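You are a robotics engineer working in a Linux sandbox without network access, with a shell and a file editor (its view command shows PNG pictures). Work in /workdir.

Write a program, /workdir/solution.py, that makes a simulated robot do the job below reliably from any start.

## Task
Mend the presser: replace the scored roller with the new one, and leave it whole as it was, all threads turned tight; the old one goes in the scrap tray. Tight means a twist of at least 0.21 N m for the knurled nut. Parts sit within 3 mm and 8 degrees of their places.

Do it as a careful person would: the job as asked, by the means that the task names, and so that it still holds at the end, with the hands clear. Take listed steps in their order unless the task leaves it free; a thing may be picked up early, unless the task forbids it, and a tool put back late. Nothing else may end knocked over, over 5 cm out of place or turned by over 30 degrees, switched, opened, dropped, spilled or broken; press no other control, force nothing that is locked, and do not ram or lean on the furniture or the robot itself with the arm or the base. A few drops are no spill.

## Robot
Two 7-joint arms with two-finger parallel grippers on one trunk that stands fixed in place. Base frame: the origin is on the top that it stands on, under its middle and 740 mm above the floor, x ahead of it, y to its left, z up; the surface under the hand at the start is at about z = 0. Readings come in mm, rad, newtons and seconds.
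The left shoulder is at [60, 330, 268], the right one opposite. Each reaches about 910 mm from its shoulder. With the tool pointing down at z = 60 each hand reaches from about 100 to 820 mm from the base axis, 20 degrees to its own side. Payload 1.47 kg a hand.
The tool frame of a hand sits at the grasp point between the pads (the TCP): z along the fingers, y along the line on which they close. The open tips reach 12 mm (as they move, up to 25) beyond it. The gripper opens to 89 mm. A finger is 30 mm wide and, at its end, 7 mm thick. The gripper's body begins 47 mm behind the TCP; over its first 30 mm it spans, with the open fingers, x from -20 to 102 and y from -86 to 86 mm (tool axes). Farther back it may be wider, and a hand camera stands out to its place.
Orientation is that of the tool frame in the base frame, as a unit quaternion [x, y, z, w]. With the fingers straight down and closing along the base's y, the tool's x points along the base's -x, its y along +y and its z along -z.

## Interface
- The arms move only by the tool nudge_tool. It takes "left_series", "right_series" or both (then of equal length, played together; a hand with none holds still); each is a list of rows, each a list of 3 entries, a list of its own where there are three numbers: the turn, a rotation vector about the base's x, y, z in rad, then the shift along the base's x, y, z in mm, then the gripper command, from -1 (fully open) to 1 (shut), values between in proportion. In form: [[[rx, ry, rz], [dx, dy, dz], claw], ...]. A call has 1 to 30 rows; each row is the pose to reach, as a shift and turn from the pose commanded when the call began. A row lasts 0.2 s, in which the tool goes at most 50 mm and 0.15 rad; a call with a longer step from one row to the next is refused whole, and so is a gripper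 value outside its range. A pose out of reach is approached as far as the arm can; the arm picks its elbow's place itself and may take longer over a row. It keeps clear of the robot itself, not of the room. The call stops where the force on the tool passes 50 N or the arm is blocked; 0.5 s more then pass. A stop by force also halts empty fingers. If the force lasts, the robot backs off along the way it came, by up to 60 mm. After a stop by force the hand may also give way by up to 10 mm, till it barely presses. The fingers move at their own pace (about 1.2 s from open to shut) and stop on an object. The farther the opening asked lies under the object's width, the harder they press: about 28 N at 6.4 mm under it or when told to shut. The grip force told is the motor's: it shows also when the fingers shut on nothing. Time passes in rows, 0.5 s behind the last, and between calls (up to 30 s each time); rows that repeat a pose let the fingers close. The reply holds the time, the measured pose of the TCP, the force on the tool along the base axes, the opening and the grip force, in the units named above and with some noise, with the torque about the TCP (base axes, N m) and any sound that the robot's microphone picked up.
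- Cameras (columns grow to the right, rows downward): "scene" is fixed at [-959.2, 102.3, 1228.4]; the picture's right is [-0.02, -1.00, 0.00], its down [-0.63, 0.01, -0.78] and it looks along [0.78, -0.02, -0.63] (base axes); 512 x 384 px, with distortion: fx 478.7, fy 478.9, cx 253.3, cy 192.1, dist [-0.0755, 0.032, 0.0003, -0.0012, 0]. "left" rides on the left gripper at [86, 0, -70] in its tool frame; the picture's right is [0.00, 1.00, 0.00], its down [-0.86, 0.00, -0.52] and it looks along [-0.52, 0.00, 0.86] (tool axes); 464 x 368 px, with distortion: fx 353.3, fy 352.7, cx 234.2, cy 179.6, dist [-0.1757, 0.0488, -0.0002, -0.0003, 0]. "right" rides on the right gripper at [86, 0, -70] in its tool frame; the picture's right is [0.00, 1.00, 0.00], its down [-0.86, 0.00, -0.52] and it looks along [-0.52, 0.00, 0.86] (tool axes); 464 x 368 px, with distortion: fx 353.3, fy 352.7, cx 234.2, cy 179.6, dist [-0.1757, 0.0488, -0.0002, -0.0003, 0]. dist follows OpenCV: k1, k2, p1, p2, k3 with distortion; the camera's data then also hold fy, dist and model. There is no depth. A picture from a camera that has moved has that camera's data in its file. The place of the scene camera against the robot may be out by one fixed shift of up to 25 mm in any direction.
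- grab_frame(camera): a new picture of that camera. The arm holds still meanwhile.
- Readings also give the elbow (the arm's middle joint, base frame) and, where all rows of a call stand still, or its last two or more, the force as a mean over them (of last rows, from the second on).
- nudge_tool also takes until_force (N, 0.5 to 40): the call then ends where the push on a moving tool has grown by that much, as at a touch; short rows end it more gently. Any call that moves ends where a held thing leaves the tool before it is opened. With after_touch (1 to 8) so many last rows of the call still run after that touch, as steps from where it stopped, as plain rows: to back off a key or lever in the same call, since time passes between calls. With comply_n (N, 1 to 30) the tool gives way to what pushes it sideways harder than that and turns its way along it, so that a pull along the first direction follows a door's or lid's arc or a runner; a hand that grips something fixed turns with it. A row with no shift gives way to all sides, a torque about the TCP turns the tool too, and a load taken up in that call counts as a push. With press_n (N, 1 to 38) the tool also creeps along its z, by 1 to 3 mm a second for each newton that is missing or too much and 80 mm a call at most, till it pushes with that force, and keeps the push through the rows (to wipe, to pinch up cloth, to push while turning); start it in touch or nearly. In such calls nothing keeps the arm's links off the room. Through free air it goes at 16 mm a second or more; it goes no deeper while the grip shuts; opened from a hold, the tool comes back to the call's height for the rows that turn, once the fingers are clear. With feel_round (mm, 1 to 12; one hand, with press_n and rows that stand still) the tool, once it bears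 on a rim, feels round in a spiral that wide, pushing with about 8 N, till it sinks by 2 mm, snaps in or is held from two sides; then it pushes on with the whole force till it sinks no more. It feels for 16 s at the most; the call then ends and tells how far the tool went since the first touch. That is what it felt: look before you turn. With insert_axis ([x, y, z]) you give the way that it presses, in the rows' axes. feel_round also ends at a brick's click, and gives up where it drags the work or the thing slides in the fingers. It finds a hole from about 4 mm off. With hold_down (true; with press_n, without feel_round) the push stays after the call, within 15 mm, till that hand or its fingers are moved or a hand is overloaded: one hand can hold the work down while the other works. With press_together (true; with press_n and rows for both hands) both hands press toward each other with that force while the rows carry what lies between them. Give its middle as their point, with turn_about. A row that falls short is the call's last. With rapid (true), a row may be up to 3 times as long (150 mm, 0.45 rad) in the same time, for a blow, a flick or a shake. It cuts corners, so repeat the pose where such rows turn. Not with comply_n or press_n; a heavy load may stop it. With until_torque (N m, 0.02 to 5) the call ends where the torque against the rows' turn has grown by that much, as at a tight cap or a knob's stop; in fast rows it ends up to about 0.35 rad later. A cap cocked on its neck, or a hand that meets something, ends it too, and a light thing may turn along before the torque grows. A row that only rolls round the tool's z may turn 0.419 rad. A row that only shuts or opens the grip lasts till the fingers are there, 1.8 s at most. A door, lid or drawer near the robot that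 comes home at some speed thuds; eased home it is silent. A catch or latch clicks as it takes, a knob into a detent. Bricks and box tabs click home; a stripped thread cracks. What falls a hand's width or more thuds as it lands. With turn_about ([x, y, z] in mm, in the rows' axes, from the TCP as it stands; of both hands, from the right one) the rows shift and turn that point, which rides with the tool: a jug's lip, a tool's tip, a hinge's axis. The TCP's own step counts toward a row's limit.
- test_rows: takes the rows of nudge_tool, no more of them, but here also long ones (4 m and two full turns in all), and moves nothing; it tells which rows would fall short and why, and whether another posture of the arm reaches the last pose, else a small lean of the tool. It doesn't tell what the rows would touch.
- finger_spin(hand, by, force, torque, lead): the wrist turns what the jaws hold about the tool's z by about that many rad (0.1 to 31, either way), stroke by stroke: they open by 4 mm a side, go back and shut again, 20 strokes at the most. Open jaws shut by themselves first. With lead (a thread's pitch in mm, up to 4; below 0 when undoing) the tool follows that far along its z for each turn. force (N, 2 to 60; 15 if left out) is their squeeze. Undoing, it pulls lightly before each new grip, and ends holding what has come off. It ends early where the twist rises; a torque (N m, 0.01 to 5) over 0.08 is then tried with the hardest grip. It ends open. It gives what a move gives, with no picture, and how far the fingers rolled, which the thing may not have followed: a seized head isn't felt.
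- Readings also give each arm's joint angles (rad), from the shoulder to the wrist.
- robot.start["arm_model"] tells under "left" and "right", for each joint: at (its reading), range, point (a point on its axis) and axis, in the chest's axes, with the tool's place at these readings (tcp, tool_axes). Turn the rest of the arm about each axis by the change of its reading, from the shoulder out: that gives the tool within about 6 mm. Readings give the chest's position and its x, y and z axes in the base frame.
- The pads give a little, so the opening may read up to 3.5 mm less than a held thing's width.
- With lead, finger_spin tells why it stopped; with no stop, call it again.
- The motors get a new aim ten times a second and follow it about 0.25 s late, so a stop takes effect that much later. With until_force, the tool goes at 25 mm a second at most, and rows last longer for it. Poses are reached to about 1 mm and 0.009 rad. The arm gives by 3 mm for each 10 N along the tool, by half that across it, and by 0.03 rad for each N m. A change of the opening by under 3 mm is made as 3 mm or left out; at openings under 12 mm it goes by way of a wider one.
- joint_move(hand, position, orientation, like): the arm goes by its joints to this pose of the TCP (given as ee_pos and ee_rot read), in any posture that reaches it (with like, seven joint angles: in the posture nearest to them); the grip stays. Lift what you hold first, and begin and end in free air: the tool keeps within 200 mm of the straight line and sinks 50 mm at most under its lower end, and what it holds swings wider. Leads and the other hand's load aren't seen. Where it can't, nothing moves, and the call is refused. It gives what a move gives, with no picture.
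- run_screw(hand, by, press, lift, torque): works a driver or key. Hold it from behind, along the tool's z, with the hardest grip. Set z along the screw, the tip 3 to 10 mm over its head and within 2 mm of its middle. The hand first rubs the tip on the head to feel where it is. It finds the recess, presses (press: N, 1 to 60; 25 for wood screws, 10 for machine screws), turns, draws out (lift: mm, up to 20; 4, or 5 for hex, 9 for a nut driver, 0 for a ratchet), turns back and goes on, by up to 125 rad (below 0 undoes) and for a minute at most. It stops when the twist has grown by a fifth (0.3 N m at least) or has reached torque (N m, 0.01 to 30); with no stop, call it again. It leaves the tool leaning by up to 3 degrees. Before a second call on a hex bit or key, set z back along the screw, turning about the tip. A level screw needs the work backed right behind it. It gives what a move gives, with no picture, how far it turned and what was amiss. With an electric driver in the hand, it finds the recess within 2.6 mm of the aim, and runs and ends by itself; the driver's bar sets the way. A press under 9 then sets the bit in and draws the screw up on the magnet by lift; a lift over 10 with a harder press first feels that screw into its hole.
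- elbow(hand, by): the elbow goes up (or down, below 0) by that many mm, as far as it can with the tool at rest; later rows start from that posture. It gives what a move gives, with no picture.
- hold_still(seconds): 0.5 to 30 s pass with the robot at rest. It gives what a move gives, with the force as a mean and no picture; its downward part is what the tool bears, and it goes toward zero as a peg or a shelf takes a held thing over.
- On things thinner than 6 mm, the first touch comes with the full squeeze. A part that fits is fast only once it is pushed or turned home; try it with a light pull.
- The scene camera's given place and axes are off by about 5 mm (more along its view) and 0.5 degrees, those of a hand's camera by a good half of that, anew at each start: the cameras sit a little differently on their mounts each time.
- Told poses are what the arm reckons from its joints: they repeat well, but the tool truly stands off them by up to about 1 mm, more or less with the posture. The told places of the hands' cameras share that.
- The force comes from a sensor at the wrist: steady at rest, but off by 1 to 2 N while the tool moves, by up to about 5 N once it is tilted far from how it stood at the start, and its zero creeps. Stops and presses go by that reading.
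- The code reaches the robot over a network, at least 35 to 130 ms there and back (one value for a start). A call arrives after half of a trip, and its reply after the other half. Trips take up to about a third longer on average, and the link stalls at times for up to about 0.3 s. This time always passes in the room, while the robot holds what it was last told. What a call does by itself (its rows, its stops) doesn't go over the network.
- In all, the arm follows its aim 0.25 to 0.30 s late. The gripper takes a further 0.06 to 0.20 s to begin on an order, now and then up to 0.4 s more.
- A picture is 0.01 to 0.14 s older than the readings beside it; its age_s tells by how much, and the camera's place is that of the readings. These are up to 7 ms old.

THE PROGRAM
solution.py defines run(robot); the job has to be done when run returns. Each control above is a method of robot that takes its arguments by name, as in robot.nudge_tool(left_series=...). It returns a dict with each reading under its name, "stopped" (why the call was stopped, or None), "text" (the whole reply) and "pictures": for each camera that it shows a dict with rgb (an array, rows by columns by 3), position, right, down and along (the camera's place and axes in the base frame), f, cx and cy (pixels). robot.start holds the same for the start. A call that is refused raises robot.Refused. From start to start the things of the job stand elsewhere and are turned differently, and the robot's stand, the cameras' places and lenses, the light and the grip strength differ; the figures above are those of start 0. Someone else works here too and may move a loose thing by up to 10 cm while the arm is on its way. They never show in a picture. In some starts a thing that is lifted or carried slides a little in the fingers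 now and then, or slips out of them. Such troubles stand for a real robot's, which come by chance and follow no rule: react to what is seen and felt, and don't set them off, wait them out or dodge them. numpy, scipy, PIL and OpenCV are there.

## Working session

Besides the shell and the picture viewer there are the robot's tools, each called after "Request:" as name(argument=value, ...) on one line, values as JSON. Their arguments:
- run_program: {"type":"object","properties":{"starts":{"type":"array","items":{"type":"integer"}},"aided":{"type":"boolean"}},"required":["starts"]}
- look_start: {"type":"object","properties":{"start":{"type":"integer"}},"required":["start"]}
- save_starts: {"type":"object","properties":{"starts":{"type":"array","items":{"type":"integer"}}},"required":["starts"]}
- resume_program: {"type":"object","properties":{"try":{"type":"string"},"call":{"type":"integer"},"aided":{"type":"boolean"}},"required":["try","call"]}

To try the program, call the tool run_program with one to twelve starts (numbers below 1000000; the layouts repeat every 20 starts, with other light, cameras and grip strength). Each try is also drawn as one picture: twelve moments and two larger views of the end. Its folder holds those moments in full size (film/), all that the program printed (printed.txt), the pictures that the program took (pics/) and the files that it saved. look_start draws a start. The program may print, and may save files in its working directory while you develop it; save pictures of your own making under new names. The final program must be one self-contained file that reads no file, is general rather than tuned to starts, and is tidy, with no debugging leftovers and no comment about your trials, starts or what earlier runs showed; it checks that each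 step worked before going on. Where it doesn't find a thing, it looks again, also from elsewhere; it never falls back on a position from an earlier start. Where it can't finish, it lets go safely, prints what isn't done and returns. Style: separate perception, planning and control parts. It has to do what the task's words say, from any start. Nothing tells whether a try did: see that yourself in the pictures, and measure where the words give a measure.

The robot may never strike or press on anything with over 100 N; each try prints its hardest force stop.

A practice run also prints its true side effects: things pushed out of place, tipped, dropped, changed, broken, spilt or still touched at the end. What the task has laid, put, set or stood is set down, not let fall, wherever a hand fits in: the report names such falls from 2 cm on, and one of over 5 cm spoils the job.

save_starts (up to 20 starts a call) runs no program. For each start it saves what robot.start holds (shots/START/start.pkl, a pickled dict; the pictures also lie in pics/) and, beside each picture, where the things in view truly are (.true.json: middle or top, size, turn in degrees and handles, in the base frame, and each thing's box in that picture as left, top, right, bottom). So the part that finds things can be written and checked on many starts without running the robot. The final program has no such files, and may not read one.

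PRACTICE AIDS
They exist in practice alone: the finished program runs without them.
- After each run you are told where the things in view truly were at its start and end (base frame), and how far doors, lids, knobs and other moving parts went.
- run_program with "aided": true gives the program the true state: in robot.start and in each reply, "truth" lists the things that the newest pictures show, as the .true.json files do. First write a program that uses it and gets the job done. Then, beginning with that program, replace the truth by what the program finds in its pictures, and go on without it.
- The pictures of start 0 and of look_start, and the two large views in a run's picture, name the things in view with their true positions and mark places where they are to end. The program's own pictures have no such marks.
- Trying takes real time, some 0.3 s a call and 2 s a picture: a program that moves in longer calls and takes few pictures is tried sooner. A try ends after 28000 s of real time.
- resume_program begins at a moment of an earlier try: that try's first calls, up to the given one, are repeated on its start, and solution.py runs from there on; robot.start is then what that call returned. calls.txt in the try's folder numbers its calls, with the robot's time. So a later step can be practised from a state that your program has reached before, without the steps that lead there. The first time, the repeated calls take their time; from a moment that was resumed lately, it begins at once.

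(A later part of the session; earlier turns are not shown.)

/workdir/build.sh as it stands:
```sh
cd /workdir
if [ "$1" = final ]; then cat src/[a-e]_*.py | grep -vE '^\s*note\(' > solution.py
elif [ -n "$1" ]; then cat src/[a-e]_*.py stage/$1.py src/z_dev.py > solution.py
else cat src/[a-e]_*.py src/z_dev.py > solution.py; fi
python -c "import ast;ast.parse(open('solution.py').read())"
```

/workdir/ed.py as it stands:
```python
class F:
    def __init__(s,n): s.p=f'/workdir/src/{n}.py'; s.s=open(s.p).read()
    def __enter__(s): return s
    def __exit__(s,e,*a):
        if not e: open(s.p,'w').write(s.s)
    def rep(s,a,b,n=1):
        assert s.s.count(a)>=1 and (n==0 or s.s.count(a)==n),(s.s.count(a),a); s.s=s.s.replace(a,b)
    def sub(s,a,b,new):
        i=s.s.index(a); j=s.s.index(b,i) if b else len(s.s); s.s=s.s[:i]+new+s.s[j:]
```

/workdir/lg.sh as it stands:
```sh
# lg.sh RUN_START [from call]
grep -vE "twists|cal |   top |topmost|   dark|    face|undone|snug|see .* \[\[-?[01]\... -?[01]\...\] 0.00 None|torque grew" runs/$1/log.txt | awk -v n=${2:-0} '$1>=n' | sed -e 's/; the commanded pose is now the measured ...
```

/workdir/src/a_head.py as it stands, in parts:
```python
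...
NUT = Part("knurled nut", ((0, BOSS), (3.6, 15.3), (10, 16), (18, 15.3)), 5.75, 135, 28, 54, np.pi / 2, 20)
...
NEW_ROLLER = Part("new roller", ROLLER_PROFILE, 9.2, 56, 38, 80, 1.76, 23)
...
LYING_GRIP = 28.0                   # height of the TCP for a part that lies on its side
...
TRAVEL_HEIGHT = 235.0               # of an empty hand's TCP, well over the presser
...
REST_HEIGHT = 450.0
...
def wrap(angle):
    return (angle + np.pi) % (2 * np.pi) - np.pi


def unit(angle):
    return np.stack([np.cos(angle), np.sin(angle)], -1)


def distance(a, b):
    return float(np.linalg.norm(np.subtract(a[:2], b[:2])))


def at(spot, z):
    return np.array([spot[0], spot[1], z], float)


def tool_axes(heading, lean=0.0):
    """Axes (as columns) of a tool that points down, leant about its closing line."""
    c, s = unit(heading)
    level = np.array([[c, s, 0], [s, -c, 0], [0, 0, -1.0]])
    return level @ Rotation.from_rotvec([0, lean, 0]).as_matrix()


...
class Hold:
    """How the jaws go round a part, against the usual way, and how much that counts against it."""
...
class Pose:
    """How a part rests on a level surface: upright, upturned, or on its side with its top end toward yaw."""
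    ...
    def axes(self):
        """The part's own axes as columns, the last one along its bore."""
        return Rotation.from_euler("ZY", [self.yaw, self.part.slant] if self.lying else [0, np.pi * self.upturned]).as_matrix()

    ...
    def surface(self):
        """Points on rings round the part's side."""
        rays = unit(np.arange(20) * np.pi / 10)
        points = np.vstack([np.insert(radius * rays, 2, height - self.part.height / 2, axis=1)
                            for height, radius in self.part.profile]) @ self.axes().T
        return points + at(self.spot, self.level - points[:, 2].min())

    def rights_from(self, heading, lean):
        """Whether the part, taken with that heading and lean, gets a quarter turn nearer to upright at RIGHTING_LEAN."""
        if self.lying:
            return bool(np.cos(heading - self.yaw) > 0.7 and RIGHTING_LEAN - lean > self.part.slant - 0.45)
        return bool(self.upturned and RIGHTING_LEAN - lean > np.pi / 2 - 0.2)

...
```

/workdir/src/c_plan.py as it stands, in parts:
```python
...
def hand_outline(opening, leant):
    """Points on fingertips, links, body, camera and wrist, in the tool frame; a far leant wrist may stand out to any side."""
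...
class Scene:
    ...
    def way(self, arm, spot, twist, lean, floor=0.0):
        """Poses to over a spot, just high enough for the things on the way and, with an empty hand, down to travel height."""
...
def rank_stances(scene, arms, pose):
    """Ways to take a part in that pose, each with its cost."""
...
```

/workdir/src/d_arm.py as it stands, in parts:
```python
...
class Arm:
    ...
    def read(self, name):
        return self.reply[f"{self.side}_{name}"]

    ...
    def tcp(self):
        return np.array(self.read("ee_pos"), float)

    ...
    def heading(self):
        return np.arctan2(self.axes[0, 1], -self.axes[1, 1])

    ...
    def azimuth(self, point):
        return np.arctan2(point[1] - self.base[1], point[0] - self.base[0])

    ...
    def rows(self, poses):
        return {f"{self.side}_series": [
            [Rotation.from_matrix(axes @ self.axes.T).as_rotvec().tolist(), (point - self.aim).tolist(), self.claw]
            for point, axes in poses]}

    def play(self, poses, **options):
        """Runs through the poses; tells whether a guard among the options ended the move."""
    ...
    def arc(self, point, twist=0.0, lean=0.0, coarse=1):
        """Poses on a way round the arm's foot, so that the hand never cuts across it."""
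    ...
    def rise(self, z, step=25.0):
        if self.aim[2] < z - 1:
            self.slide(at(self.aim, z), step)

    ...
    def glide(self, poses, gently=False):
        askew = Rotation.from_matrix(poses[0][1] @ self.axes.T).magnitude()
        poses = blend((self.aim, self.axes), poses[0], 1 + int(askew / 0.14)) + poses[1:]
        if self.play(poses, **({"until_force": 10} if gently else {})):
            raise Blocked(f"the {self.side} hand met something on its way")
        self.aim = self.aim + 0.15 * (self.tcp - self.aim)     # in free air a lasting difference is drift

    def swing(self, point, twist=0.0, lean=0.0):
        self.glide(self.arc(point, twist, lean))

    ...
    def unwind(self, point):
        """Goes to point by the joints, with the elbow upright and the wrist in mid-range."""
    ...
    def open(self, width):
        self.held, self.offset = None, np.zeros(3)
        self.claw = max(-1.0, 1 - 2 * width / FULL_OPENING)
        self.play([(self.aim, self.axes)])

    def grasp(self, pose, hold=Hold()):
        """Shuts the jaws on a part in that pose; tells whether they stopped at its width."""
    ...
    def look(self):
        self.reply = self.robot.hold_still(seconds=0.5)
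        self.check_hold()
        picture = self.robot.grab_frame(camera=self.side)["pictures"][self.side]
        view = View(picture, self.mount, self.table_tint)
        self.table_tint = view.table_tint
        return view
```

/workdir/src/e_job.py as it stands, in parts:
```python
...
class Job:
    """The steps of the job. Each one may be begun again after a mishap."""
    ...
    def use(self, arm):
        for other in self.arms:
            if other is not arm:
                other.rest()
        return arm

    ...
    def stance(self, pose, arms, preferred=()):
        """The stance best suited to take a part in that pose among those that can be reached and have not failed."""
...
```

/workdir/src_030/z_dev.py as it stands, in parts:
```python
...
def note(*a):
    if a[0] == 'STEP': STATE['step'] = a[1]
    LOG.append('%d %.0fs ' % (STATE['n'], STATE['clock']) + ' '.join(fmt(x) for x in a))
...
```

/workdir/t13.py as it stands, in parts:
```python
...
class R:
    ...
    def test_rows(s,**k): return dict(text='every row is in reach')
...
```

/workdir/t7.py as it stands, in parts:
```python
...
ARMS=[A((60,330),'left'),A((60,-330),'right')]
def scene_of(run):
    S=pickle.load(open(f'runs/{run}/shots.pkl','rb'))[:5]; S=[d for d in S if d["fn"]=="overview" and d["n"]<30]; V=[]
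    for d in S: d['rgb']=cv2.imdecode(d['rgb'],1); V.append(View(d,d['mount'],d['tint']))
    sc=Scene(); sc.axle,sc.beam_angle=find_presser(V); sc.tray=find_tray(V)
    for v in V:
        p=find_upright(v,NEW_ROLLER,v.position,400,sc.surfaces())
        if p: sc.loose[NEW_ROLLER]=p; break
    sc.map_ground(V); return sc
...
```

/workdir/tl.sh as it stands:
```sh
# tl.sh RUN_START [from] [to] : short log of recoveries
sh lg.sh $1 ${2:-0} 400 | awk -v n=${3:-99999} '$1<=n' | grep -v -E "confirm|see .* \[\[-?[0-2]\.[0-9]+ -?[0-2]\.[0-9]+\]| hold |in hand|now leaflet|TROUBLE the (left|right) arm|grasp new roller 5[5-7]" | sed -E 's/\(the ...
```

Request:
run_program(starts=[61,67,72,73,77,79,74,63], aided=true)

```text
start 61: the program ran to its end; ended at 1999 s after 1304 calls; force stops 0; side effects: none; picture: runs/034_start61/film.png
truly, at the start (base frame, mm): roller middle [116.0, -169.0, 35.0], turned -19.0 degrees; retaining washer middle [188.0, 10.0, 131.0], turned -135.0 degrees; knurled nut middle [188.0, 10.0, 144.0], turned -135.0 degrees; scored roller middle [188.0, 10.0, 91.0], turned -135.0 degrees; scrap top [309.0, 215.0, 4.0], turned -119.0 degrees; leaflet middle [521.0, 99.0, 133.0], turned -136.0 degrees; scrap tray middle [309.0, 215.0, 20.0], turned -119.0 degrees
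truly, at the end (base frame, mm): roller middle [113.0, 36.0, 26.0], turned -44.0 degrees; retaining washer middle [369.0, -230.0, 4.0], turned -166.0 degrees; knurled nut middle [129.0, 101.0, 9.0], turned -70.0 degrees; scored roller middle [307.0, 215.0, 39.0], turned -79.0 degrees; scrap top [309.0, 215.0, 4.0], turned -119.0 degrees
Trouble: the new roller could not be picked up.
Trouble: the new roller could not be picked up.
Trouble: the new roller could not be picked up.
Trouble: the new roller could not be picked up.
Trouble: the new roller could not be picked up.
Trouble: the new roller could not be picked up.
round 1 FAILED

start 67: the program ran to its end; ended at 1092 s after 764 calls; force stops 0; side effects: none; picture: runs/034_start67/film.png
truly, at the start (base frame, mm): roller middle [58.0, -144.0, 35.0], turned 129.0 degrees; retaining washer middle [188.0, 10.0, 131.0], turned -135.0 degrees; knurled nut middle [188.0, 10.0, 144.0], turned -135.0 degrees; scored roller middle [188.0, 10.0, 91.0], turned -135.0 degrees; scrap top [354.0, 105.0, 4.0], turned -95.0 degrees; scrap tray middle [354.0, 105.0, 20.0], turned -95.0 degrees; leaflet middle [642.0, 58.0, 133.0], turned -135.0 degrees
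truly, at the end (base frame, mm): roller middle [-113.0, -312.0, 26.0], turned -20.0 degrees; retaining washer middle [398.0, -200.0, 4.0], turned -163.0 degrees; knurled nut middle [218.0, 131.0, 9.0], turned -52.0 degrees; scored roller middle [353.0, 107.0, 39.0], turned -124.0 degrees; scrap top [354.0, 105.0, 4.0], turned -95.0 degrees
Trouble: the new roller was not found.
Trouble: the right arm stopped: stopped in row 11 (right hand): the arm was blocked; the commanded pose is now the measured one.
Trouble: the new roller was not found.
Trouble: the new roller was not found.
Trouble: the right arm stopped: stopped in row 11 (right hand): the arm was blocked; the commanded pose is now the measured one.
Trouble: the new roller was not found.
round 1 FAILED

start 72: the program ran to its end; ended at 813 s after 460 calls; force stops 0; side effects: none; picture: runs/034_start72/film.png
truly, at the start (base frame, mm): roller middle [177.0, -65.0, 35.0], turned 35.0 degrees; retaining washer middle [176.0, 190.0, 131.0], turned -90.0 degrees; knurled nut middle [176.0, 190.0, 144.0], turned -90.0 degrees; scored roller middle [176.0, 190.0, 91.0], turned -90.0 degrees; leaflet middle [486.0, 501.0, 133.0], turned -89.0 degrees; scrap tray middle [256.0, 486.0, 20.0], turned -65.0 degrees
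truly, at the end (base frame, mm): roller middle [-20.0, 245.0, 25.0], turned 36.0 degrees; retaining washer middle [387.0, 70.0, 4.0], turned -88.0 degrees; knurled nut middle [240.0, 33.0, 9.0], turned -107.0 degrees; scored roller middle [256.0, 486.0, 39.0], turned 4.0 degrees; scrap top [256.0, 486.0, 4.0], turned -65.0 degrees
Trouble: it found no way there; nothing moved.
Trouble: the left arm stopped: out of reach.
Trouble: the left arm stopped: out of reach.
Trouble: the left arm stopped: out of reach.
Trouble: the left arm stopped: out of reach.
Trouble: the left arm stopped: out of reach.
round 3 FAILED
Trouble: it found no way there; nothing moved.

start 73: the program ran to its end; ended at 1006 s after 644 calls; force stops 0; side effects: none; picture: runs/034_start73/film.png
truly, at the start (base frame, mm): roller middle [151.0, 34.0, 35.0], turned -78.0 degrees; retaining washer middle [330.0, 151.0, 131.0], turned -135.0 degrees; knurled nut middle [330.0, 151.0, 144.0], turned -135.0 degrees; scored roller middle [330.0, 151.0, 91.0], turned -135.0 degrees; scrap top [433.0, 312.0, 4.0], turned -102.0 degrees; scrap tray middle [433.0, 312.0, 20.0], turned -102.0 degrees
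truly, at the end (base frame, mm): roller middle [108.0, 229.0, 26.0], turned 77.0 degrees; retaining washer middle [240.0, -88.0, 4.0], turned -169.0 degrees; knurled nut middle [270.0, 1.0, 9.0], turned 116.0 degrees; scored roller middle [434.0, 312.0, 39.0], turned -105.0 degrees; scrap top [433.0, 313.0, 4.0], turned -101.0 degrees; spindle grease tin middle [193.0, -504.0, 33.0], turned -121.0 degrees
Trouble: no hand gets to where the new roller is needed.
Trouble: no hand gets to where the new roller is needed.
Trouble: no hand gets to where the new roller is needed.
Trouble: no hand gets to where the new roller is needed.
Trouble: no hand gets to where the new roller is needed.
Trouble: no hand gets to where the new roller is needed.
round 4 FAILED

start 77: the program ran to its end; ended at 1252 s after 688 calls; force stops 0; side effects: br roller on the floor; picture: runs/034_start77/film.png
truly, at the start (base frame, mm): roller middle [267.0, -168.0, 35.0], turned -23.0 degrees; retaining washer middle [259.0, 81.0, 131.0], turned -135.0 degrees; knurled nut middle [259.0, 81.0, 144.0], turned -135.0 degrees; scored roller middle [259.0, 81.0, 91.0], turned -135.0 degrees; scrap top [400.0, 238.0, 4.0], turned -166.0 degrees; scrap tray middle [400.0, 238.0, 20.0], turned -166.0 degrees; leaflet middle [696.0, 160.0, 133.0], turned -140.0 degrees
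truly, at the end (base frame, mm): roller middle [653.0, 838.0, -714.0], turned 135.0 degrees; retaining washer middle [408.0, -160.0, 4.0], turned -148.0 degrees; knurled nut middle [169.0, -10.0, 9.0], turned 158.0 degrees; scored roller middle [397.0, 239.0, 39.0], turned -139.0 degrees; scrap top [400.0, 238.0, 4.0], turned -166.0 degrees
Trouble: the new roller was not found.
Trouble: the right arm stopped: stopped in row 11 (right hand): the arm was blocked; the commanded pose is now the measured one.
Trouble: the new roller was not found.
Trouble: the new roller was not found.
Trouble: the right arm stopped: stopped in row 9 (right hand): the arm was blocked (forearm on something outside); the commanded pose is now the measured one.
Trouble: the new roller was not found.
round 1 FAILED

start 79: the program ran to its end; ended at 2792 s after 2365 calls; force stops 0; side effects: none; picture: runs/034_start79/film.png
truly, at the start (base frame, mm): roller middle [179.0, -3.0, 35.0], turned -157.0 degrees; retaining washer middle [176.0, 140.0, 131.0], turned -90.0 degrees; knurled nut middle [176.0, 140.0, 144.0], turned -90.0 degrees; scored roller middle [176.0, 140.0, 91.0], turned -90.0 degrees; scrap top [259.0, 400.0, 4.0], turned -104.0 degrees; leaflet middle [488.0, 409.0, 133.0], turned -91.0 degrees; scrap tray middle [259.0, 400.0, 20.0], turned -104.0 degrees
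truly, at the end (base frame, mm): roller middle [186.0, 313.0, 25.0], turned -66.0 degrees; retaining washer middle [236.0, -100.0, 4.0], turned -119.0 degrees; knurled nut middle [296.0, -10.0, 9.0], turned -136.0 degrees; scored roller middle [251.0, 402.0, 39.0], turned -7.0 degrees; scrap top [255.0, 399.0, 4.0], turned -106.0 degrees; scrap tray middle [255.0, 399.0, 20.0], turned -106.0 degrees
Trouble: the new roller could not be picked up.
Trouble: the new roller could not be picked up.
Trouble: the new roller could not be picked up.
Trouble: the new roller could not be picked up.
Trouble: the new roller could not be picked up.
Trouble: the new roller could not be picked up.
Trouble: the new roller could not be picked up.
round 3 FAILED

start 74: the program ran to its end; ended at 1033 s after 765 calls; force stops 1, the hardest at 50 N; side effects: none; picture: runs/034_start74/film.png
truly, at the start (base frame, mm): roller middle [172.0, -142.0, 35.0], turned 137.0 degrees; retaining washer middle [188.0, 10.0, 131.0], turned -135.0 degrees; knurled nut middle [188.0, 10.0, 144.0], turned -135.0 degrees; scored roller middle [188.0, 10.0, 91.0], turned -135.0 degrees; scrap top [390.0, 130.0, 4.0], turned -149.0 degrees; scrap tray middle [390.0, 130.0, 20.0], turned -149.0 degrees; leaflet middle [640.0, 78.0, 133.0], turned -140.0 degrees
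truly, at the end (base frame, mm): roller middle [154.0, 279.0, 25.0], turned 139.0 degrees; retaining washer middle [399.0, -167.0, 4.0], turned 164.0 degrees; knurled nut middle [218.0, 130.0, 9.0], turned -49.0 degrees; scored roller middle [389.0, 129.0, 39.0], turned 1.0 degrees; scrap top [390.0, 130.0, 4.0], turned -149.0 degrees
Trouble: the retaining washer slipped from the hand.
Trouble: the new roller slipped from the hand.
Trouble: the left arm stopped: stopped in row 1 (left hand): the force on the tool passed its limit at 50 N (the readings are from after the stop); the commanded pose is now the measured one.
Trouble: no hand gets to where the new roller is needed.
Trouble: no hand gets to where the new roller is needed.
Trouble: no hand gets to where the new roller is needed.
Trouble: no hand gets to where the new roller is needed.
Trouble: no hand gets to where the new roller is needed.
Trouble: no hand gets to where the new roller is needed.
round 2 FAILED

start 63: the program ran to its end; ended at 749 s after 461 calls; force stops 0; side effects: none; picture: runs/034_start63/film.png
truly, at the start (base frame, mm): roller middle [39.0, -100.0, 35.0], turned 76.0 degrees; retaining washer middle [188.0, 10.0, 131.0], turned -135.0 degrees; knurled nut middle [188.0, 10.0, 144.0], turned -135.0 degrees; scored roller middle [188.0, 10.0, 91.0], turned -135.0 degrees; scrap top [249.0, 219.0, 4.0], turned -143.0 degrees; leaflet middle [589.0, 151.0, 133.0], turned -155.0 degrees; scrap tray middle [249.0, 219.0, 20.0], turned -143.0 degrees
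truly, at the end (base frame, mm): roller middle [100.0, 0.0, 26.0], turned -30.0 degrees; retaining washer middle [398.0, -170.0, 4.0], turned 171.0 degrees; knurled nut middle [278.0, 70.0, 9.0], turned -149.0 degrees; scored roller middle [247.0, 218.0, 39.0], turned 157.0 degrees; scrap top [249.0, 219.0, 4.0], turned -143.0 degrees
Trouble: the new roller slipped from the hand.
Trouble: no hand gets to where the new roller is needed.
Trouble: no hand gets to where the new roller is needed.
Trouble: no hand gets to where the new roller is needed.
Trouble: no hand gets to where the new roller is needed.
Trouble: no hand gets to where the new roller is needed.
round 2 FAILED
```

```bash
cd /workdir && sh tl.sh 034_start61 200 | awk '/round 1/{p=1} p' | head -24; echo; sh tl.sh 034_start79 200 | awk '/round 3/{p=1} p' | head -24; echo;  sh tl.sh 034_start72 200 | awk '/round 3/{p=1} p' | head -12; echo; sh tl.sh 034_start74 200 | grep -B8 -A6 "50 N" | head -24; grep -h -A3 "DROP" runs/034*/log.txt | grep -c DROP; grep -h "now roller" runs/034*/log.txt | grep -v "tilt 0" | awk '{print $5,$6,$7,$9}' | tr -d '[]' | sed 's/\.00//g' | tr '\n' ';'
```

```text
381 564s STEP round 1
381 564s   gently 2 10
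386 569s     now roller [113 36 26] tilt 101
391 573s search NR 0.94 [[112 34] 0.00 -2.36]
394 581s stance NR right -0.63 0.17 0.00 144 0.00 [112 34] 16
395 582s   gently 6 24
411 612s   touched [120 43 64] [121 43 29]
418 619s search NR 0.95 [[112 35] 0.00 -2.38]
421 627s stance NR left 2.12 0.17 0.00 205 1.61 [112 35] 16
436 649s   touched [121 42 63] [121 43 29]
439 653s   > elbow left None [left: row 1] [121 43 234] 80 
439 653s   elbow left [0.55 -0.77 0.74 2.49 0.33 1.34 1.79] [1.06 -0.57 0.35 2.50 0.04 1.27 2.09] [0.04 -0.23 -0.10]
444 660s search NR 0.93 [[112 35] 0.00 -2.37]
447 668s stance NR right -0.64 0.17 15 257 0.00 [112 35] 16
448 669s   gently 6 24
464 699s   touched [121 44 59] [121 43 29]
471 706s search NR 0.94 [[113 35] 0.00 -2.37]
472 706s stance NR right -0.64 0.17 0.00 326 0.00 [113 35] 16
487 729s   touched [121 44 64] [121 43 29]
494 736s search NR 0.94 [[113 35] 0.00 -2.39]
497 744s stance NR left 2.11 0.17 15 360 45 [113 35] 16
512 767s   touched [121 44 59] [121 43 29]
519 777s search NR 0.95 [[113 35] 0.00 -2.39]
520 777s stance NR left 2.11 0.17 0.00 429 15 [113 35] 16

638 1067s STEP round 3
641 1071s     now roller [186 313 25] tilt 101
648 1084s search NR 0.97 [[183 311] 0.00 -0.22]
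651 1093s stance NR left -0.08 -0.60 0.00 54 39 [183 311] 16
667 1118s   touched [172 314 60] [172 314 34]
677 1134s search NR 0.97 [[183 310] 0.00 -0.23]
678 1139s   > elbow right None [right: row 1] [215 228 420] 88 
678 1139s   elbow right [2.81 -0.53 -1.35 1.79 -0.17 0.86 -0.54] [2.53 -0.14 -1.30 1.78 0.41 0.90 -0.92] [-0.32 0.34 0.19]
681 1145s stance NR left -0.08 -0.60 15 117 39 [183 310] 16
697 1170s   touched [172 313 64] [171 313 34]
703 1179s   > elbow right None [right: row 1] [234 -398 450] 88 
703 1179s   elbow right [1.03 -1.11 -0.40 1.98 -0.43 2.19 0.96] [0.11 -0.86 -0.20 2.03 -0.15 1.96 0.30] [-0.06 0.94 -0.03]
708 1188s search NR 0.96 [[182 310] 0.00 -0.23]
721 1198s stance NR right -1.63 -0.45 15 205 0.00 [182 310] 3
722 1199s   gently 4 42
739 1230s   touched [171 314 61] [170 313 32]
742 1234s   > right None [right: row 3 (row 3: the arm would meet the other arm; short by 25.0 mm and 0.0 rad)] [171 313 285] 68 
745 1239s   > elbow right None [right: row 1] [199 308 335] 68 
745 1239s   elbow right [1.30 0.99 -0.75 0.36 1.12 1.95 1.44] [1.30 0.99 -0.75 0.36 1.12 1.95 1.44] [-1.68 -1.33 0.10]
747 1240s   > elbow right None [right: row 1] [199 308 335] 68 
747 1240s   elbow right [1.30 0.99 -0.75 0.36 1.12 1.95 1.44] [1.30 0.99 -0.75 0.36 1.12 1.95 1.44] [-1.68 -1.33 0.10]
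749 1241s   > elbow right None [right: row 1] [199 308 335] 68 
749 1241s   elbow right [1.30 0.99 -0.75 0.36 1.12 1.95 1.44] [1.30 0.99 -0.75 0.36 1.12 1.95 1.44] [-1.68 -1.33 0.10]
755 1252s search NR 0.91 [[186 315] 0.00 -0.24]

321 555s STEP round 3
324 557s     now roller [-20 245 25] tilt 101
332 572s search NR 0.36 [[25 29] 0.00 2.17]
338 583s search NR 0.32 [[398 65] 0.00 2.35]
342 589s search NR 0.29 [[370 81] 0.00 2.17]
348 602s search NR 0.35 [[383 78] 0.00 -0.75]
352 607s search NR 0.31 [[392 54] 0.00 2.06]
356 613s search NR 0.28 [[398 41] 0.00 2.14]
360 621s search NR 0.75 [[-21 249] 0.00 -0.91]
364 626s closer NR 0.78 [[-21 251] 0.00 -0.89]
364 626s   wound right [1.41 -0.10 -0.51 1.86 0.91 1.54 -1.79]
370 633s stance NR left -0.09 -0.60 50 443 132 [-21 251] 3

438 728s way NR [308 -258 47] [307 -260] [78 78]
442 736s down NR True 0.00
450 746s search NR 0.96 [[318 -256] 0.00 0.26]
453 752s stance NR left 1.44 -0.17 0.00 -15 2.73 [318 -256] 16
454 754s   gently 14 37
473 797s park NR [487 -170] 1.05 1.15 59 1.17
474 797s way NR [307 -259 45] [487 -170] [78 78 79 79 79 79 79 78 76 74 70 67]
478 806s down NR True 6.61
479 807s   > left row 1 (left hand):  50 N  [] [488 -170 39] 73 
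481 814s   wound left [1.82 0.50 -0.91 1.44 -0.79 1.06 1.54]
486 826s     now roller [469 -173 35] tilt 0
491 832s search NR 1.00 [[468 -172] 0.00 None]
492 832s stance NR right -2.62 0.00 0.00 -11 49 [468 -172] 16
493 836s   gently 4 22
512 866s way NR [468 -173 54] [187 9.96] [85 85 85 108 143 143 143 143 143 158 193 228 228 228 228]
17
113 36 26 101;161 -74 26 101;307 -231 26 101;113 -3 26 101;100 0 26 101;-113 -312 26 101;403 79 33 103;-20 245 25 101;590 311 26 101;569 442 26 101;95 -219 26 101;329 -161 26 101;108 229 26 101;151 -90 26 101;296 -273 26 101;302 -256 25 101;337 -250 26 101;320 -257 25 101;154 279 25 101;614 859 -714 101;653 838 -714 101;374 208 26 100;377 206 25 101;186 313 25 101;
```

```bash
cd /workdir && cat > stage/probe.py <<'EOF'

def run(robot):
    import re
    job = Job(robot); out = []
    for arm in job.arms:
        arm.rise(REST_HEIGHT); arm.unwind(arm.rest_point)
    for arm in job.arms:
        job.use(arm); arm.swing(at((300, 60), 335))
        for spot in [(108, 229), (154, 279), (100, 0), (180, 350), (30, 215), (130, -250), (-20, 245)]:
            out.append(f'{arm.side} {spot}')
            for lean in (-0.9, -0.6, -0.3, 0, 0.35, 0.7, 1.0, 1.3):
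                row = ''
                for twist in np.radians(np.arange(-180, 181, 20)):
                    point = at(spot, 28 + 10 * abs(lean)); axes = tool_axes(arm.azimuth(point) + twist, lean)
                    res = []
                    for top in (at(point, TRAVEL_HEIGHT), point - 150 * axes[:, 2] + [0, 0, 40]):
                        poses = arm.arc(top, twist, lean, coarse=4) + [(p, axes) for p in np.linspace(top, point, 8)]
                        t = robot.test_rows(**arm.rows(poses[-30:]))['text']
                        res.append('#' if 'every row is in reach' in t else 'o' if 'other arm' in t else 'b' if 'body' in t else 'j' if 'joint' in t else 's' if 'stretched' in t else '?')
                        if res[-1] == '#': break
                    row += '#' if res[0] == '#' else '+' if res[1] == '#' else res[1]
                    if res[-1] == '?' and not STATE.get('q'): STATE['q'] = 1; print(t[:300])
                out.append('%5.2f %s' % (lean, row))
    open('probe.txt', 'w').write('\n'.join(out))
EOF
sh build.sh probe
```

```text
(no output)
```

Request:
run_program(starts=[73], aided=true)

```text
start 73: the program ran to its end; ended at 238 s after 4084 calls; force stops 0; side effects: none; picture: runs/035_start73/film.png
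truly, at the start (base frame, mm): roller middle [151.0, 34.0, 35.0], turned -78.0 degrees; retaining washer middle [330.0, 151.0, 131.0], turned -135.0 degrees; knurled nut middle [330.0, 151.0, 144.0], turned -135.0 degrees; scored roller middle [330.0, 151.0, 91.0], turned -135.0 degrees; scrap top [433.0, 312.0, 4.0], turned -102.0 degrees; scrap tray middle [433.0, 312.0, 20.0], turned -102.0 degrees
truly, at the end (base frame, mm): roller middle [151.0, 34.0, 35.0], turned -78.0 degrees; retaining washer middle [330.0, 151.0, 131.0], turned -135.0 degrees; knurled nut middle [330.0, 151.0, 144.0], turned -135.0 degrees; scored roller middle [330.0, 151.0, 91.0], turned -135.0 degrees; scrap top [433.0, 312.0, 4.0], turned -102.0 degrees; scrap tray middle [433.0, 312.0, 20.0], turned -102.0 degrees
left hand would fall short: row 3, 4, 5, 6, 7, 8, 9, 10, 11, 12 (row 3: the arm can't take that pose from this posture; short by 33.0 mm and 0.07 rad; no clear posture reaches the last pose from here)
```

```bash
cd /workdir && python - <<'EOF'
L=open('runs/035_start73/probe.txt').read().split('\n'); B=[L[i:i+9] for i in range(0,len(L),9)]
for grp in (B[:7],B[7:]):
    for r in range(9): print('  '.join((b[r] if r==0 or k==0 else b[r][6:]).ljust(25 if k==0 else 19) for k,b in enumerate(grp)))
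EOF
```

```text
left (108, 229)            left (154, 279)      left (100, 0)        left (180, 350)      left (30, 215)       left (130, -250)     left (-20, 245)    
-0.90 bbbbbbb####bbbbbbbb  bbbbbbbb##bbbbbbbbb  jbbbbboooob#####bbb  bbbbbbbb###bbbjbbbb  bbbbbbbbbb##bbbbbbb  obooooooossssbb+++b  bbbbbbbbbbbbbbbbbbb
-0.60 bbbbbbb####bbbbbbbb  bbbbbbbb##bbbbbbbbb  bbbbbbbooob#####bbb  bbbbbbbb###bbbbbbbb  bbbbbbbb####bbbbbbb  oooooooooosssbb+++b  bbbbbbbbb##bbbbbbbb
-0.30 bbbbbbbb###bbbbbbbb  bbbbbbbb##+bbbbbbbb  bb#bbb#bbbb#####bbb  bbbbbbbb###+bbbbbbb  bbbbbbbb####bbbbbbb  ooooooooooooooooooo  bbbbbbbbb##+bbbbbbb
 0.00 bbbbbbbbbbbbbbbbbbb  bbbbbbbbbbbbbbbbbbb  bb##bb#bbbb#####bbb  bbbbbbbbbbbjbbbbbbb  bbbbbbbbbbbbbbbbbbb  ooooooooooooooooooo  bbbbbbbbbbbbbbbbbbb
 0.35 bbbbbbbbbbbbbbbbbbb  bbbbbbbbbbbbbbbbbbb  bb#####bbbb#bbb#bbb  bbbbbbbbbbbbbbbbbbb  bbb+bbbbbbbbbbbbbbb  ooooooooooooooooooo  bbbbbbbbbbbbbbbbbbb
 0.70 +#bbbbbb?bbbbbbb###  #bbbbbbbbbbbbbbbb#+  ob#####bbjjbbbbbooo  ##bbbbbbbbjbbbbbb##  b++bbbbbbbbbbbbbb##  ssssbboooobooooobbo  bbbbbbbbbbbbbbbbbb#
 1.00 +#bbbbjbjjjbbbbb##+  #bbbbbbbjjjbbbbbb++  oo#####jbjjjbbbbooo  ##bbbbjjjbjbbbbbb##  bb+bbbbbjjjjjbbbbbb  ssssbb+++bbbboobbos  bbbbjbbbjjjbbbbbbbb
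 1.30 +#bbbbbbbjjjjbbbb++  ##bbbbbbbjbjjbbbb++  oo#####jbbjjbbbbooo  ###bbbjbbjjjbbbbb##  bbb#bbbbjjjjjbbbbbb  sssssb+++bbbbbooooo  bbbjjbbbjjjjjbbbbbb
right (108, 229)           right (154, 279)     right (100, 0)       right (180, 350)     right (30, 215)      right (130, -250)    right (-20, 245)   
-0.90 b+++bbsssoooooooooo  bbb++sssssooooooooo  bbb#####booooobbbbj  bbbb#ssssssoosooooo  b++bbbssoooooooooob  jbbbbbbb+##bbbbbbbb  bbbooosoooooooooooo
-0.60 +++bbbbsooooooooooo  obb++bsssoosooooooo  bbb#####boooobbbbbb  oobb#sssssooooooooo  b++oooooooooooooooo  bbbbbbbbb##bbbbbbbb  boooooooooooooooooo
-0.30 ooooooooooooooooooo  oo+++booooooooooooo  bbb#####bbbb#bbb#bb  ooob+ssooooosoooooo  ooooooooooooooooooo  bbbbbbbb+##bbbbbbbb  ooooooooooooooooooo
 0.00 ooooooooooooooooooo  ooooooooooooooooooo  bbb#####bbbb#bb##bb  ooooooooooooooooooo  ooooooooooooooooooo  bbbbbbbbbbbbbbbbbbb  ooooooooooooooooooo
 0.35 ooooooooooooooooooo  ooooooooooooooooooo  bbb#bbb#bbbb#####bb  ossooooooooobosssss  ooooooooooooooooooo  bbbbbbbbbbbbbbbbbbb  ooooooooooooooooooo
 0.70 ooooooobooooooossss  ssooooooo?bb++bssss  ooobbbbbjbjb#####bo  ossooooooobbb#sssss  ooooooobb++oooooooo  +#bbbbbbj?jbbbbbbb#  ooooooooooooooooooo
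 1.00 ooooooobb++++bbssss  soooooobbbbb++sssss  ooobbbbbjjbj#####oo  ssooooooobbbb#sssss  oooooobbbb++boobsoo  ++bbbbbjjjbbbbbbb+#  ooooooobbbbbooooooo
 1.30 oooooobbbb+++bsssss  soooooobbbb+++sssss  oobbbbbbjjbb#####so  sooooooobbbbb#sssss  oooooobbbb++bbsssss  +++bbbjjbjjjjbbbb##  oooooobbbbbbbbbbsoo
```

```bash
cd /workdir && sh tl.sh 034_start72 370 | head -22; echo; sh tl.sh 034_start67 300 | awk '/round 1/{p=1} p' | head -34; echo; sh tl.sh 034_start77 300 | grep -B4 "forearm" | head -12;  sh tl.sh 034_start63 300 | tail -22 | head -16
```

```text
370 633s stance NR left -0.09 -0.60 50 443 132 [-21 251] 3
371 634s   gently 4 26
377 655s see NR None
382 662s   > left None [left: row 3 (row 3: the arm would meet the robot's body; short by 32.0 mm and 0.122 rad)] [-76 116 449] 88 
387 672s search NR 0.78 [[-21 251] 0.00 -0.89]
387 672s   wound right [0.89 -0.09 -0.02 1.85 0.96 1.57 -1.81]
392 684s closer NR 0.80 [[-21 250] 0.00 -0.89]
392 684s   wound right [0.87 -0.09 0.00 1.86 0.95 1.57 -1.81]
398 690s stance NR left -0.10 -0.60 50 513 126 [-21 250] 3
399 691s   gently 4 26
405 712s see NR None
410 719s   > left None [left: row 3 (row 3: the arm would meet the robot's body; short by 33.0 mm and 0.122 rad)] [-76 116 450] 88 
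415 729s search NR 0.79 [[-21 250] 0.00 -0.90]
415 729s   wound right [0.87 -0.09 -0.01 1.86 0.96 1.57 -1.81]
420 741s closer NR 0.80 [[-21 250] 0.00 -0.90]
420 741s   wound right [0.89 -0.09 -0.02 1.86 0.95 1.57 -1.81]
428 747s stance NR left -0.10 -0.60 50 583 126 [-21 250] 3
429 748s   gently 4 26
435 769s see NR None
440 776s   > left None [left: row 3 (row 3: the arm would meet the robot's body; short by 33.0 mm and 0.122 rad)] [-76 115 450] 88 
440 776s TROUBLE it found no way there; nothing moved
443 782s   > left None [left: row 2 (row 2: the arm would meet the robot's body; short by 27.0 mm and 0.122 rad)] [-76 115 450] 88 

421 497s STEP round 1
424 500s     now roller [-113 -312 26] tilt 101
429 504s search NR 0.33 [[397 -209] 0.00 2.02]
433 512s search NR 0.33 [[553 120] 0.00 -2.20]
437 518s search NR 0.56 [[462 -9.09] 0.00 0.88]
441 524s closer NR 0.36 [[392 -207] 0.00 1.20]
447 537s search NR 0.34 [[97 303] 0.00 -1.90]
451 542s search NR 0.33 [[404 -205] 0.00 2.59]
455 548s search NR 0.39 [[395 -204] 0.00 -1.12]
459 556s search NR 0.23 [[-3.95 53] 0.00 -0.25]
460 560s   > elbow right None [right: row 1] [106 133 420] 80 
460 560s   elbow right [2.76 -0.65 -1.19 1.81 0.06 1.29 -1.18] [2.29 -0.24 -1.02 1.79 0.52 1.42 -1.52] [-0.03 -0.34 0.30]
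464 565s search NR 0.31 [[374 -185] 0.00 -0.38]
468 571s search NR 0.33 [[415 -186] 0.00 -2.70]
474 582s search NR 0.54 [[575 557] 0.00 2.53]
478 589s closer NR 0.46 [[703 237] 0.00 -2.47]
482 595s search NR 0.39 [[87 361] 0.00 -0.47]
482 595s TROUBLE the NR was not found
484 603s   gently 3 27
493 617s search NR 0.32 [[403 -205] 0.00 2.51]
497 624s search NR 0.32 [[100 346] 0.00 1.69]
501 630s search NR 0.55 [[462 -9.93] 0.00 0.89]
505 636s closer NR 0.35 [[394 -208] 0.00 1.38]
511 650s search NR 0.33 [[93 298] 0.00 0.61]
515 656s search NR 0.34 [[398 -211] 0.00 2.02]
519 661s search NR 0.41 [[386 -194] 0.00 -0.71]
521 666s   > right row 11 (right hand): the arm was blocked [the right forearm leant on something, up to 16 N] [323 -97 419] 80 
522 668s   > right row 6 (right hand): blocked [the right forearm leant on something, up to 33 N] [324 -103 420] 80 
523 670s   > elbow right None [right: row 1 the right forearm leant on something, up to 8 N] [323 -102 419] 80 
533 683s search NR 0.49 [[463 -12] 0.00 0.88]
537 689s closer NR 0.32 [[391 -178] 0.00 -1.14]
543 699s search NR 0.34 [[557 122] 0.00 0.12]
547 706s search NR 0.56 [[462 -10] 0.00 0.83]
551 712s closer NR 0.36 [[387 -203] 0.00 0.75]

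403 697s closer NR 0.34 [[401 -168] 0.00 0.97]
409 710s search NR 0.33 [[390 -152] 0.00 -0.08]
413 716s search NR 0.33 [[416 -157] 0.00 -3.05]
417 722s search NR 0.33 [[401 -155] 0.00 -1.05]
419 727s   > right row 11 (right hand): the arm was blocked [the right forearm leant on something, up to 25 N] [326 -105 419] 88 
420 730s   > right None [the right forearm leant on something, up to 35 N] [336 -170 419] 88 
--
597 1080s closer NR 0.34 [[429 -146] 0.00 -2.82]
603 1094s search NR 0.33 [[391 -145] 0.00 -0.49]
607 1100s search NR 0.33 [[413 -168] 0.00 2.36]
611 1106s search NR 0.34 [[407 -155] 0.00 -1.64]
613 1112s   > right row 9 (right hand): blocked [the right forearm leant on something, up to 29 N] [337 -156 419] 88 
387 633s DROP [178 8.10]
389 635s   > right None [heard: thud] [178 8.30 228] 87 
390 636s STEP round 2
393 640s     now roller [113 -3.00 26] tilt 101
398 645s search NR 0.90 [[111 -1.74] 0.00 0.84]
401 652s stance NR left 0.69 -0.17 50 192 0.00 [111 -1.74] 16
402 654s   gently 5 22
419 683s   grasp NR 75
421 684s park NR [307 -259] 2.09 -0.17 222 8.25
422 684s way NR [111 -1.74 45] [307 -259] [78 110 143 175 175 169 157 157 140 132 126 106 72 71 75 76 76]
423 686s   ! width 75 -> 8.80 NR [112 -2.60 174]
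423 686s   > left row 5 (left hand): the held thing left the tool [] [112 -2.60 174] 8.80 
423 686s TROUBLE the NR slipped from the hand
427 693s   > elbow left None [left: row 1] [112 -2.40 234] 54 
427 693s   elbow left [0.21 -0.64 0.94 2.31 0.55 1.46 0.15] [0.78 -0.40 0.50 2.34 0.28 1.32 0.42] [-0.10 0.20 -0.20]
431 699s     now roller [100 0.00 26] tilt 101
```

```bash
cd /workdir && cat > /tmp/p6.py <<'EOF'
from ed import F
with F('a_head') as f:
    f.rep('''    higher: float = 0.0
    endwise: bool = False
''', '''    higher: float = 0.0
    aside: float = 0.0      # across a lying part, so that a finger finds room and rolls it over
    skew: float = 0.0       # of the heading from a lying part's axis; a quarter turn takes it by its ends
''')
    f.sub('    def holds(self):', None, '''    def holds(self):
        """The holds to choose from: a tall part may be taken by its upper end, a lying one askew or by both ends."""
        holds = [Hold(), Hold(15, narrower=12)]
        if not self.lying:
            return holds + [Hold(70, 16, higher=24)] * (self.part.height > 60)
        holds.append(Hold(60, -8, skew=np.pi / 2))
        for side in (-1, 1):
            holds += [Hold(30, 12, aside=12 * side), Hold(25, -4, skew=0.25 * side), Hold(55, -8, skew=0.5 * side),
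                      Hold(80, -8, aside=10 * side, skew=np.pi / 2), Hold(100, -8, skew=np.pi / 2 + 0.35 * side)]
        return holds

    def grip_point(self, hold=Hold(), lean=0.0):
        """Where the TCP goes to take the part; a leant hand needs more room for its fingertips."""
        part, base = self.part, self.level + hold.higher + 10 * abs(lean)
        if self.lying:
            along = part.waist - part.height / 2 if hold.skew < 1 else 0
            return at(self.spot + along * unit(self.yaw) + hold.aside * unit(self.yaw + np.pi / 2), base + LYING_GRIP)
        return at(self.spot, base + part.grip - 2.5 * self.upturned)

    def squared(self, point, heading):
        """The pose that a lying part takes between jaws that shut at point with that heading."""
        if not self.lying:
            return self
        return replace(self, spot=point[:2] + (self.spot - point[:2]) @ unit(heading) * unit(heading),
                       yaw=heading + np.pi / 2 * round(wrap(self.yaw - heading) / (np.pi / 2)))
''')
with F('c_plan') as f:
    f.rep("wrap(pose.yaw - azimuth + (np.arange(2) + hold.endwise / 2) * np.pi)", "wrap(pose.yaw + hold.skew - azimuth + np.arange(2) * np.pi)")
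    f.rep("def hand_outline(", "@cache\ndef hand_outline(")
    f.rep("fits & (np.abs(twists) < 2.7)", "fits & (shoulder > 80) & (np.abs(twists) < 2.7)")
with F('d_arm') as f:
    f.sub('    def grasp(', '    def look(', '''    def grasp(self, pose):
        """Shuts the jaws on a part in that pose; tells whether they stopped at its width."""
        part, self.claw = pose.part, 1.0
        widths = [2 * part.face - 6, 2 * part.radius + 1.5] + [part.height - 5, part.height + 9] * pose.lying
        self.play([(self.aim, self.axes)] * 3)
        note("  grasp", part.name, self.read("grip_width")) if pose.lying or not min(widths) < self.read("grip_width") < max(widths) else None
        if min(widths) < self.read("grip_width") < max(widths):
            pose = pose.squared(self.tcp, self.heading)
            self.held, self.held_width = part, self.read("grip_width")
            self.load = (pose.surface() - self.tcp) @ tool_axes(self.heading, self.lean)
            self.load_yaw = pose.yaw - self.heading if pose.lying else 0.0 if pose.upturned else None
            self.load_rights = pose.rights_from(self.heading, self.lean)
            self.offset = np.array([(pose.spot - self.tcp[:2]) @ unit(self.heading), 0, 0])
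        return self.held is part

''')
    f.rep('''        if self.held and (self.read("grip_width") < 18 or "left''', '''        if self.held and (not self.grips or "left''')
    f.rep('''    @property
    def has_slid''', '''    @property
    def grips(self):
        return self.read("grip_width") > 0.45 * self.held_width

    @property
    def has_slid''')
    f.rep('''        angles = self.read("joint angles")
        if wound:
            note("  wound", self.side, angles)
            self.unwind(self.rest_point)
        elif abs(np.sin(angles[1]) * np.sin(angles[2])) > 0.35:
''', '''        if wound:
            note("  wound", self.side, angles)
            self.unwind(self.rest_point)
        self.raise_elbow()

    def raise_elbow(self):
        angles = self.read("joint angles")
        if abs(np.sin(angles[1]) * np.sin(angles[2])) > 0.35:
''')
    f.rep('''                self.swing(at(self.base + 260 * unit(self.azimuth(self.aim)), REST_HEIGHT))
''', '''                if distance(self.aim, self.base) > 260:
                    self.swing(at(self.base + 260 * unit(self.azimuth(self.aim)), REST_HEIGHT))
''')
with F('e_job') as f:
    f.rep('if arm.held and arm.read("grip_width") > 18:', 'if arm.held and arm.grips:')
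    f.rep('arm.grasp(loose[part], stance.hold)', 'arm.grasp(loose[part])')
    f.rep('''        arm.glide(way)
        return arm.look()''', '''        stretch = 6 if abs(twist - arm.twist) > 0.5 else len(way)
        for first in range(0, len(way), stretch):
            arm.glide(way[first:first + stretch])
            arm.raise_elbow()
        return arm.look()''')
EOF
PYTHONPATH=. python /tmp/p6.py && cat > /tmp/a.py <<'EOF'
exec(open('t7.py').read().split("if __name__")[0])
for run,part,spot,yaws in (('034_start63',NEW_ROLLER,(100,0),(1.2,1.4,1.7)),('034_start61',NEW_ROLLER,(112,35),(-2.37,)),('034_start79',NEW_ROLLER,(183,311),(-.22,)),('032_start67',NUT,(253,10),(0,.8,1.6,2.4)),('034_start73',NEW_ROLLER,(108,229),(0,.8,1.6,2.4))):
    sc=scene_of(run); sc.axle_bare=part is NEW_ROLLER
    for yaw in yaws:
        t=time.time(); c=rank_stances(sc,ARMS,Pose(part,np.array(spot,float),0,yaw)); 
        print(run,yaw,len(c),'%.1fs'%(time.time()-t),[(s.arm.side[0],round(s.twist,1).item(),s.lean,s.hold.cost,int(v)) for s,v in sorted(c.items(),key=lambda x:x[1])[:3]])
EOF
python /tmp/a.py; sh build.sh slip
```

```text
034_start63 1.2 36 0.3s [('l', 1.1, 0.0, 60, 212), ('r', -1.8, 0.0, 60, 214), ('l', 1.1, 0.0, 80, 225)]
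034_start63 1.4 50 0.3s [('r', 1.5, 0.7, 60, 209), ('l', -1.9, 0.7, 60, 210), ('l', 1.3, -0.17, 60, 217)]
034_start63 1.7 48 0.3s [('r', -1.3, 0.0, 80, 220), ('l', 1.5, 0.0, 80, 221), ('l', -1.6, 0.7, 60, 221)]
034_start61 -2.37 44 0.3s [('r', -0.9, 0.0, 25, 105), ('l', 1.9, 0.0, 25, 110), ('r', -0.9, -0.17, 25, 135)]
034_start79 -0.22 44 0.3s [('l', -0.1, -0.6, 0.0, 86), ('r', -1.6, -0.3, 0.0, 94), ('l', -0.2, -0.6, 30, 109)]
032_start67 0 0 0.3s []
032_start67 0.8 9 0.3s [('r', -0.3, -0.3, 30, 165), ('l', 1.8, -0.3, 30, 169), ('r', -0.3, -0.45, 30, 173)]
032_start67 1.6 2 0.3s [('r', -2.6, 0.9, 30, 310), ('l', -0.6, 0.9, 30, 327)]
032_start67 2.4 0 0.3s []
034_start73 0 17 0.3s [('l', -0.4, -0.6, 60, 137), ('l', -0.4, -0.6, 80, 147), ('l', -0.1, -0.6, 100, 162)]
034_start73 0.8 34 0.3s [('l', 0.4, -0.6, 60, 133), ('l', -0.6, -0.6, 55, 139), ('l', 2.0, 0.7, 30, 140)]
034_start73 1.6 39 0.3s [('l', -0.4, -0.6, 0.0, 63), ('l', -0.4, -0.6, 15, 78), ('l', -0.4, -0.45, 0.0, 86)]
034_start73 2.4 56 0.3s [('l', 0.3, -0.6, 0.0, 63), ('r', -2.2, -0.17, 0.0, 65), ('r', -2.2, -0.3, 0.0, 71)]
```

```bash
cd /workdir && cat > /tmp/p7.py <<'EOF'
from ed import F
with F('c_plan') as f:
    f.rep('''        return (abs(np.sin(turn)) < 0.4) * (2 +''', '''        same_line = abs(np.sin(turn)) < 0.4 and self.hold.aside == other.hold.aside
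        return same_line * (2 +''')
EOF
PYTHONPATH=. python /tmp/p7.py && sh build.sh slip
```

```text
(no output)
```

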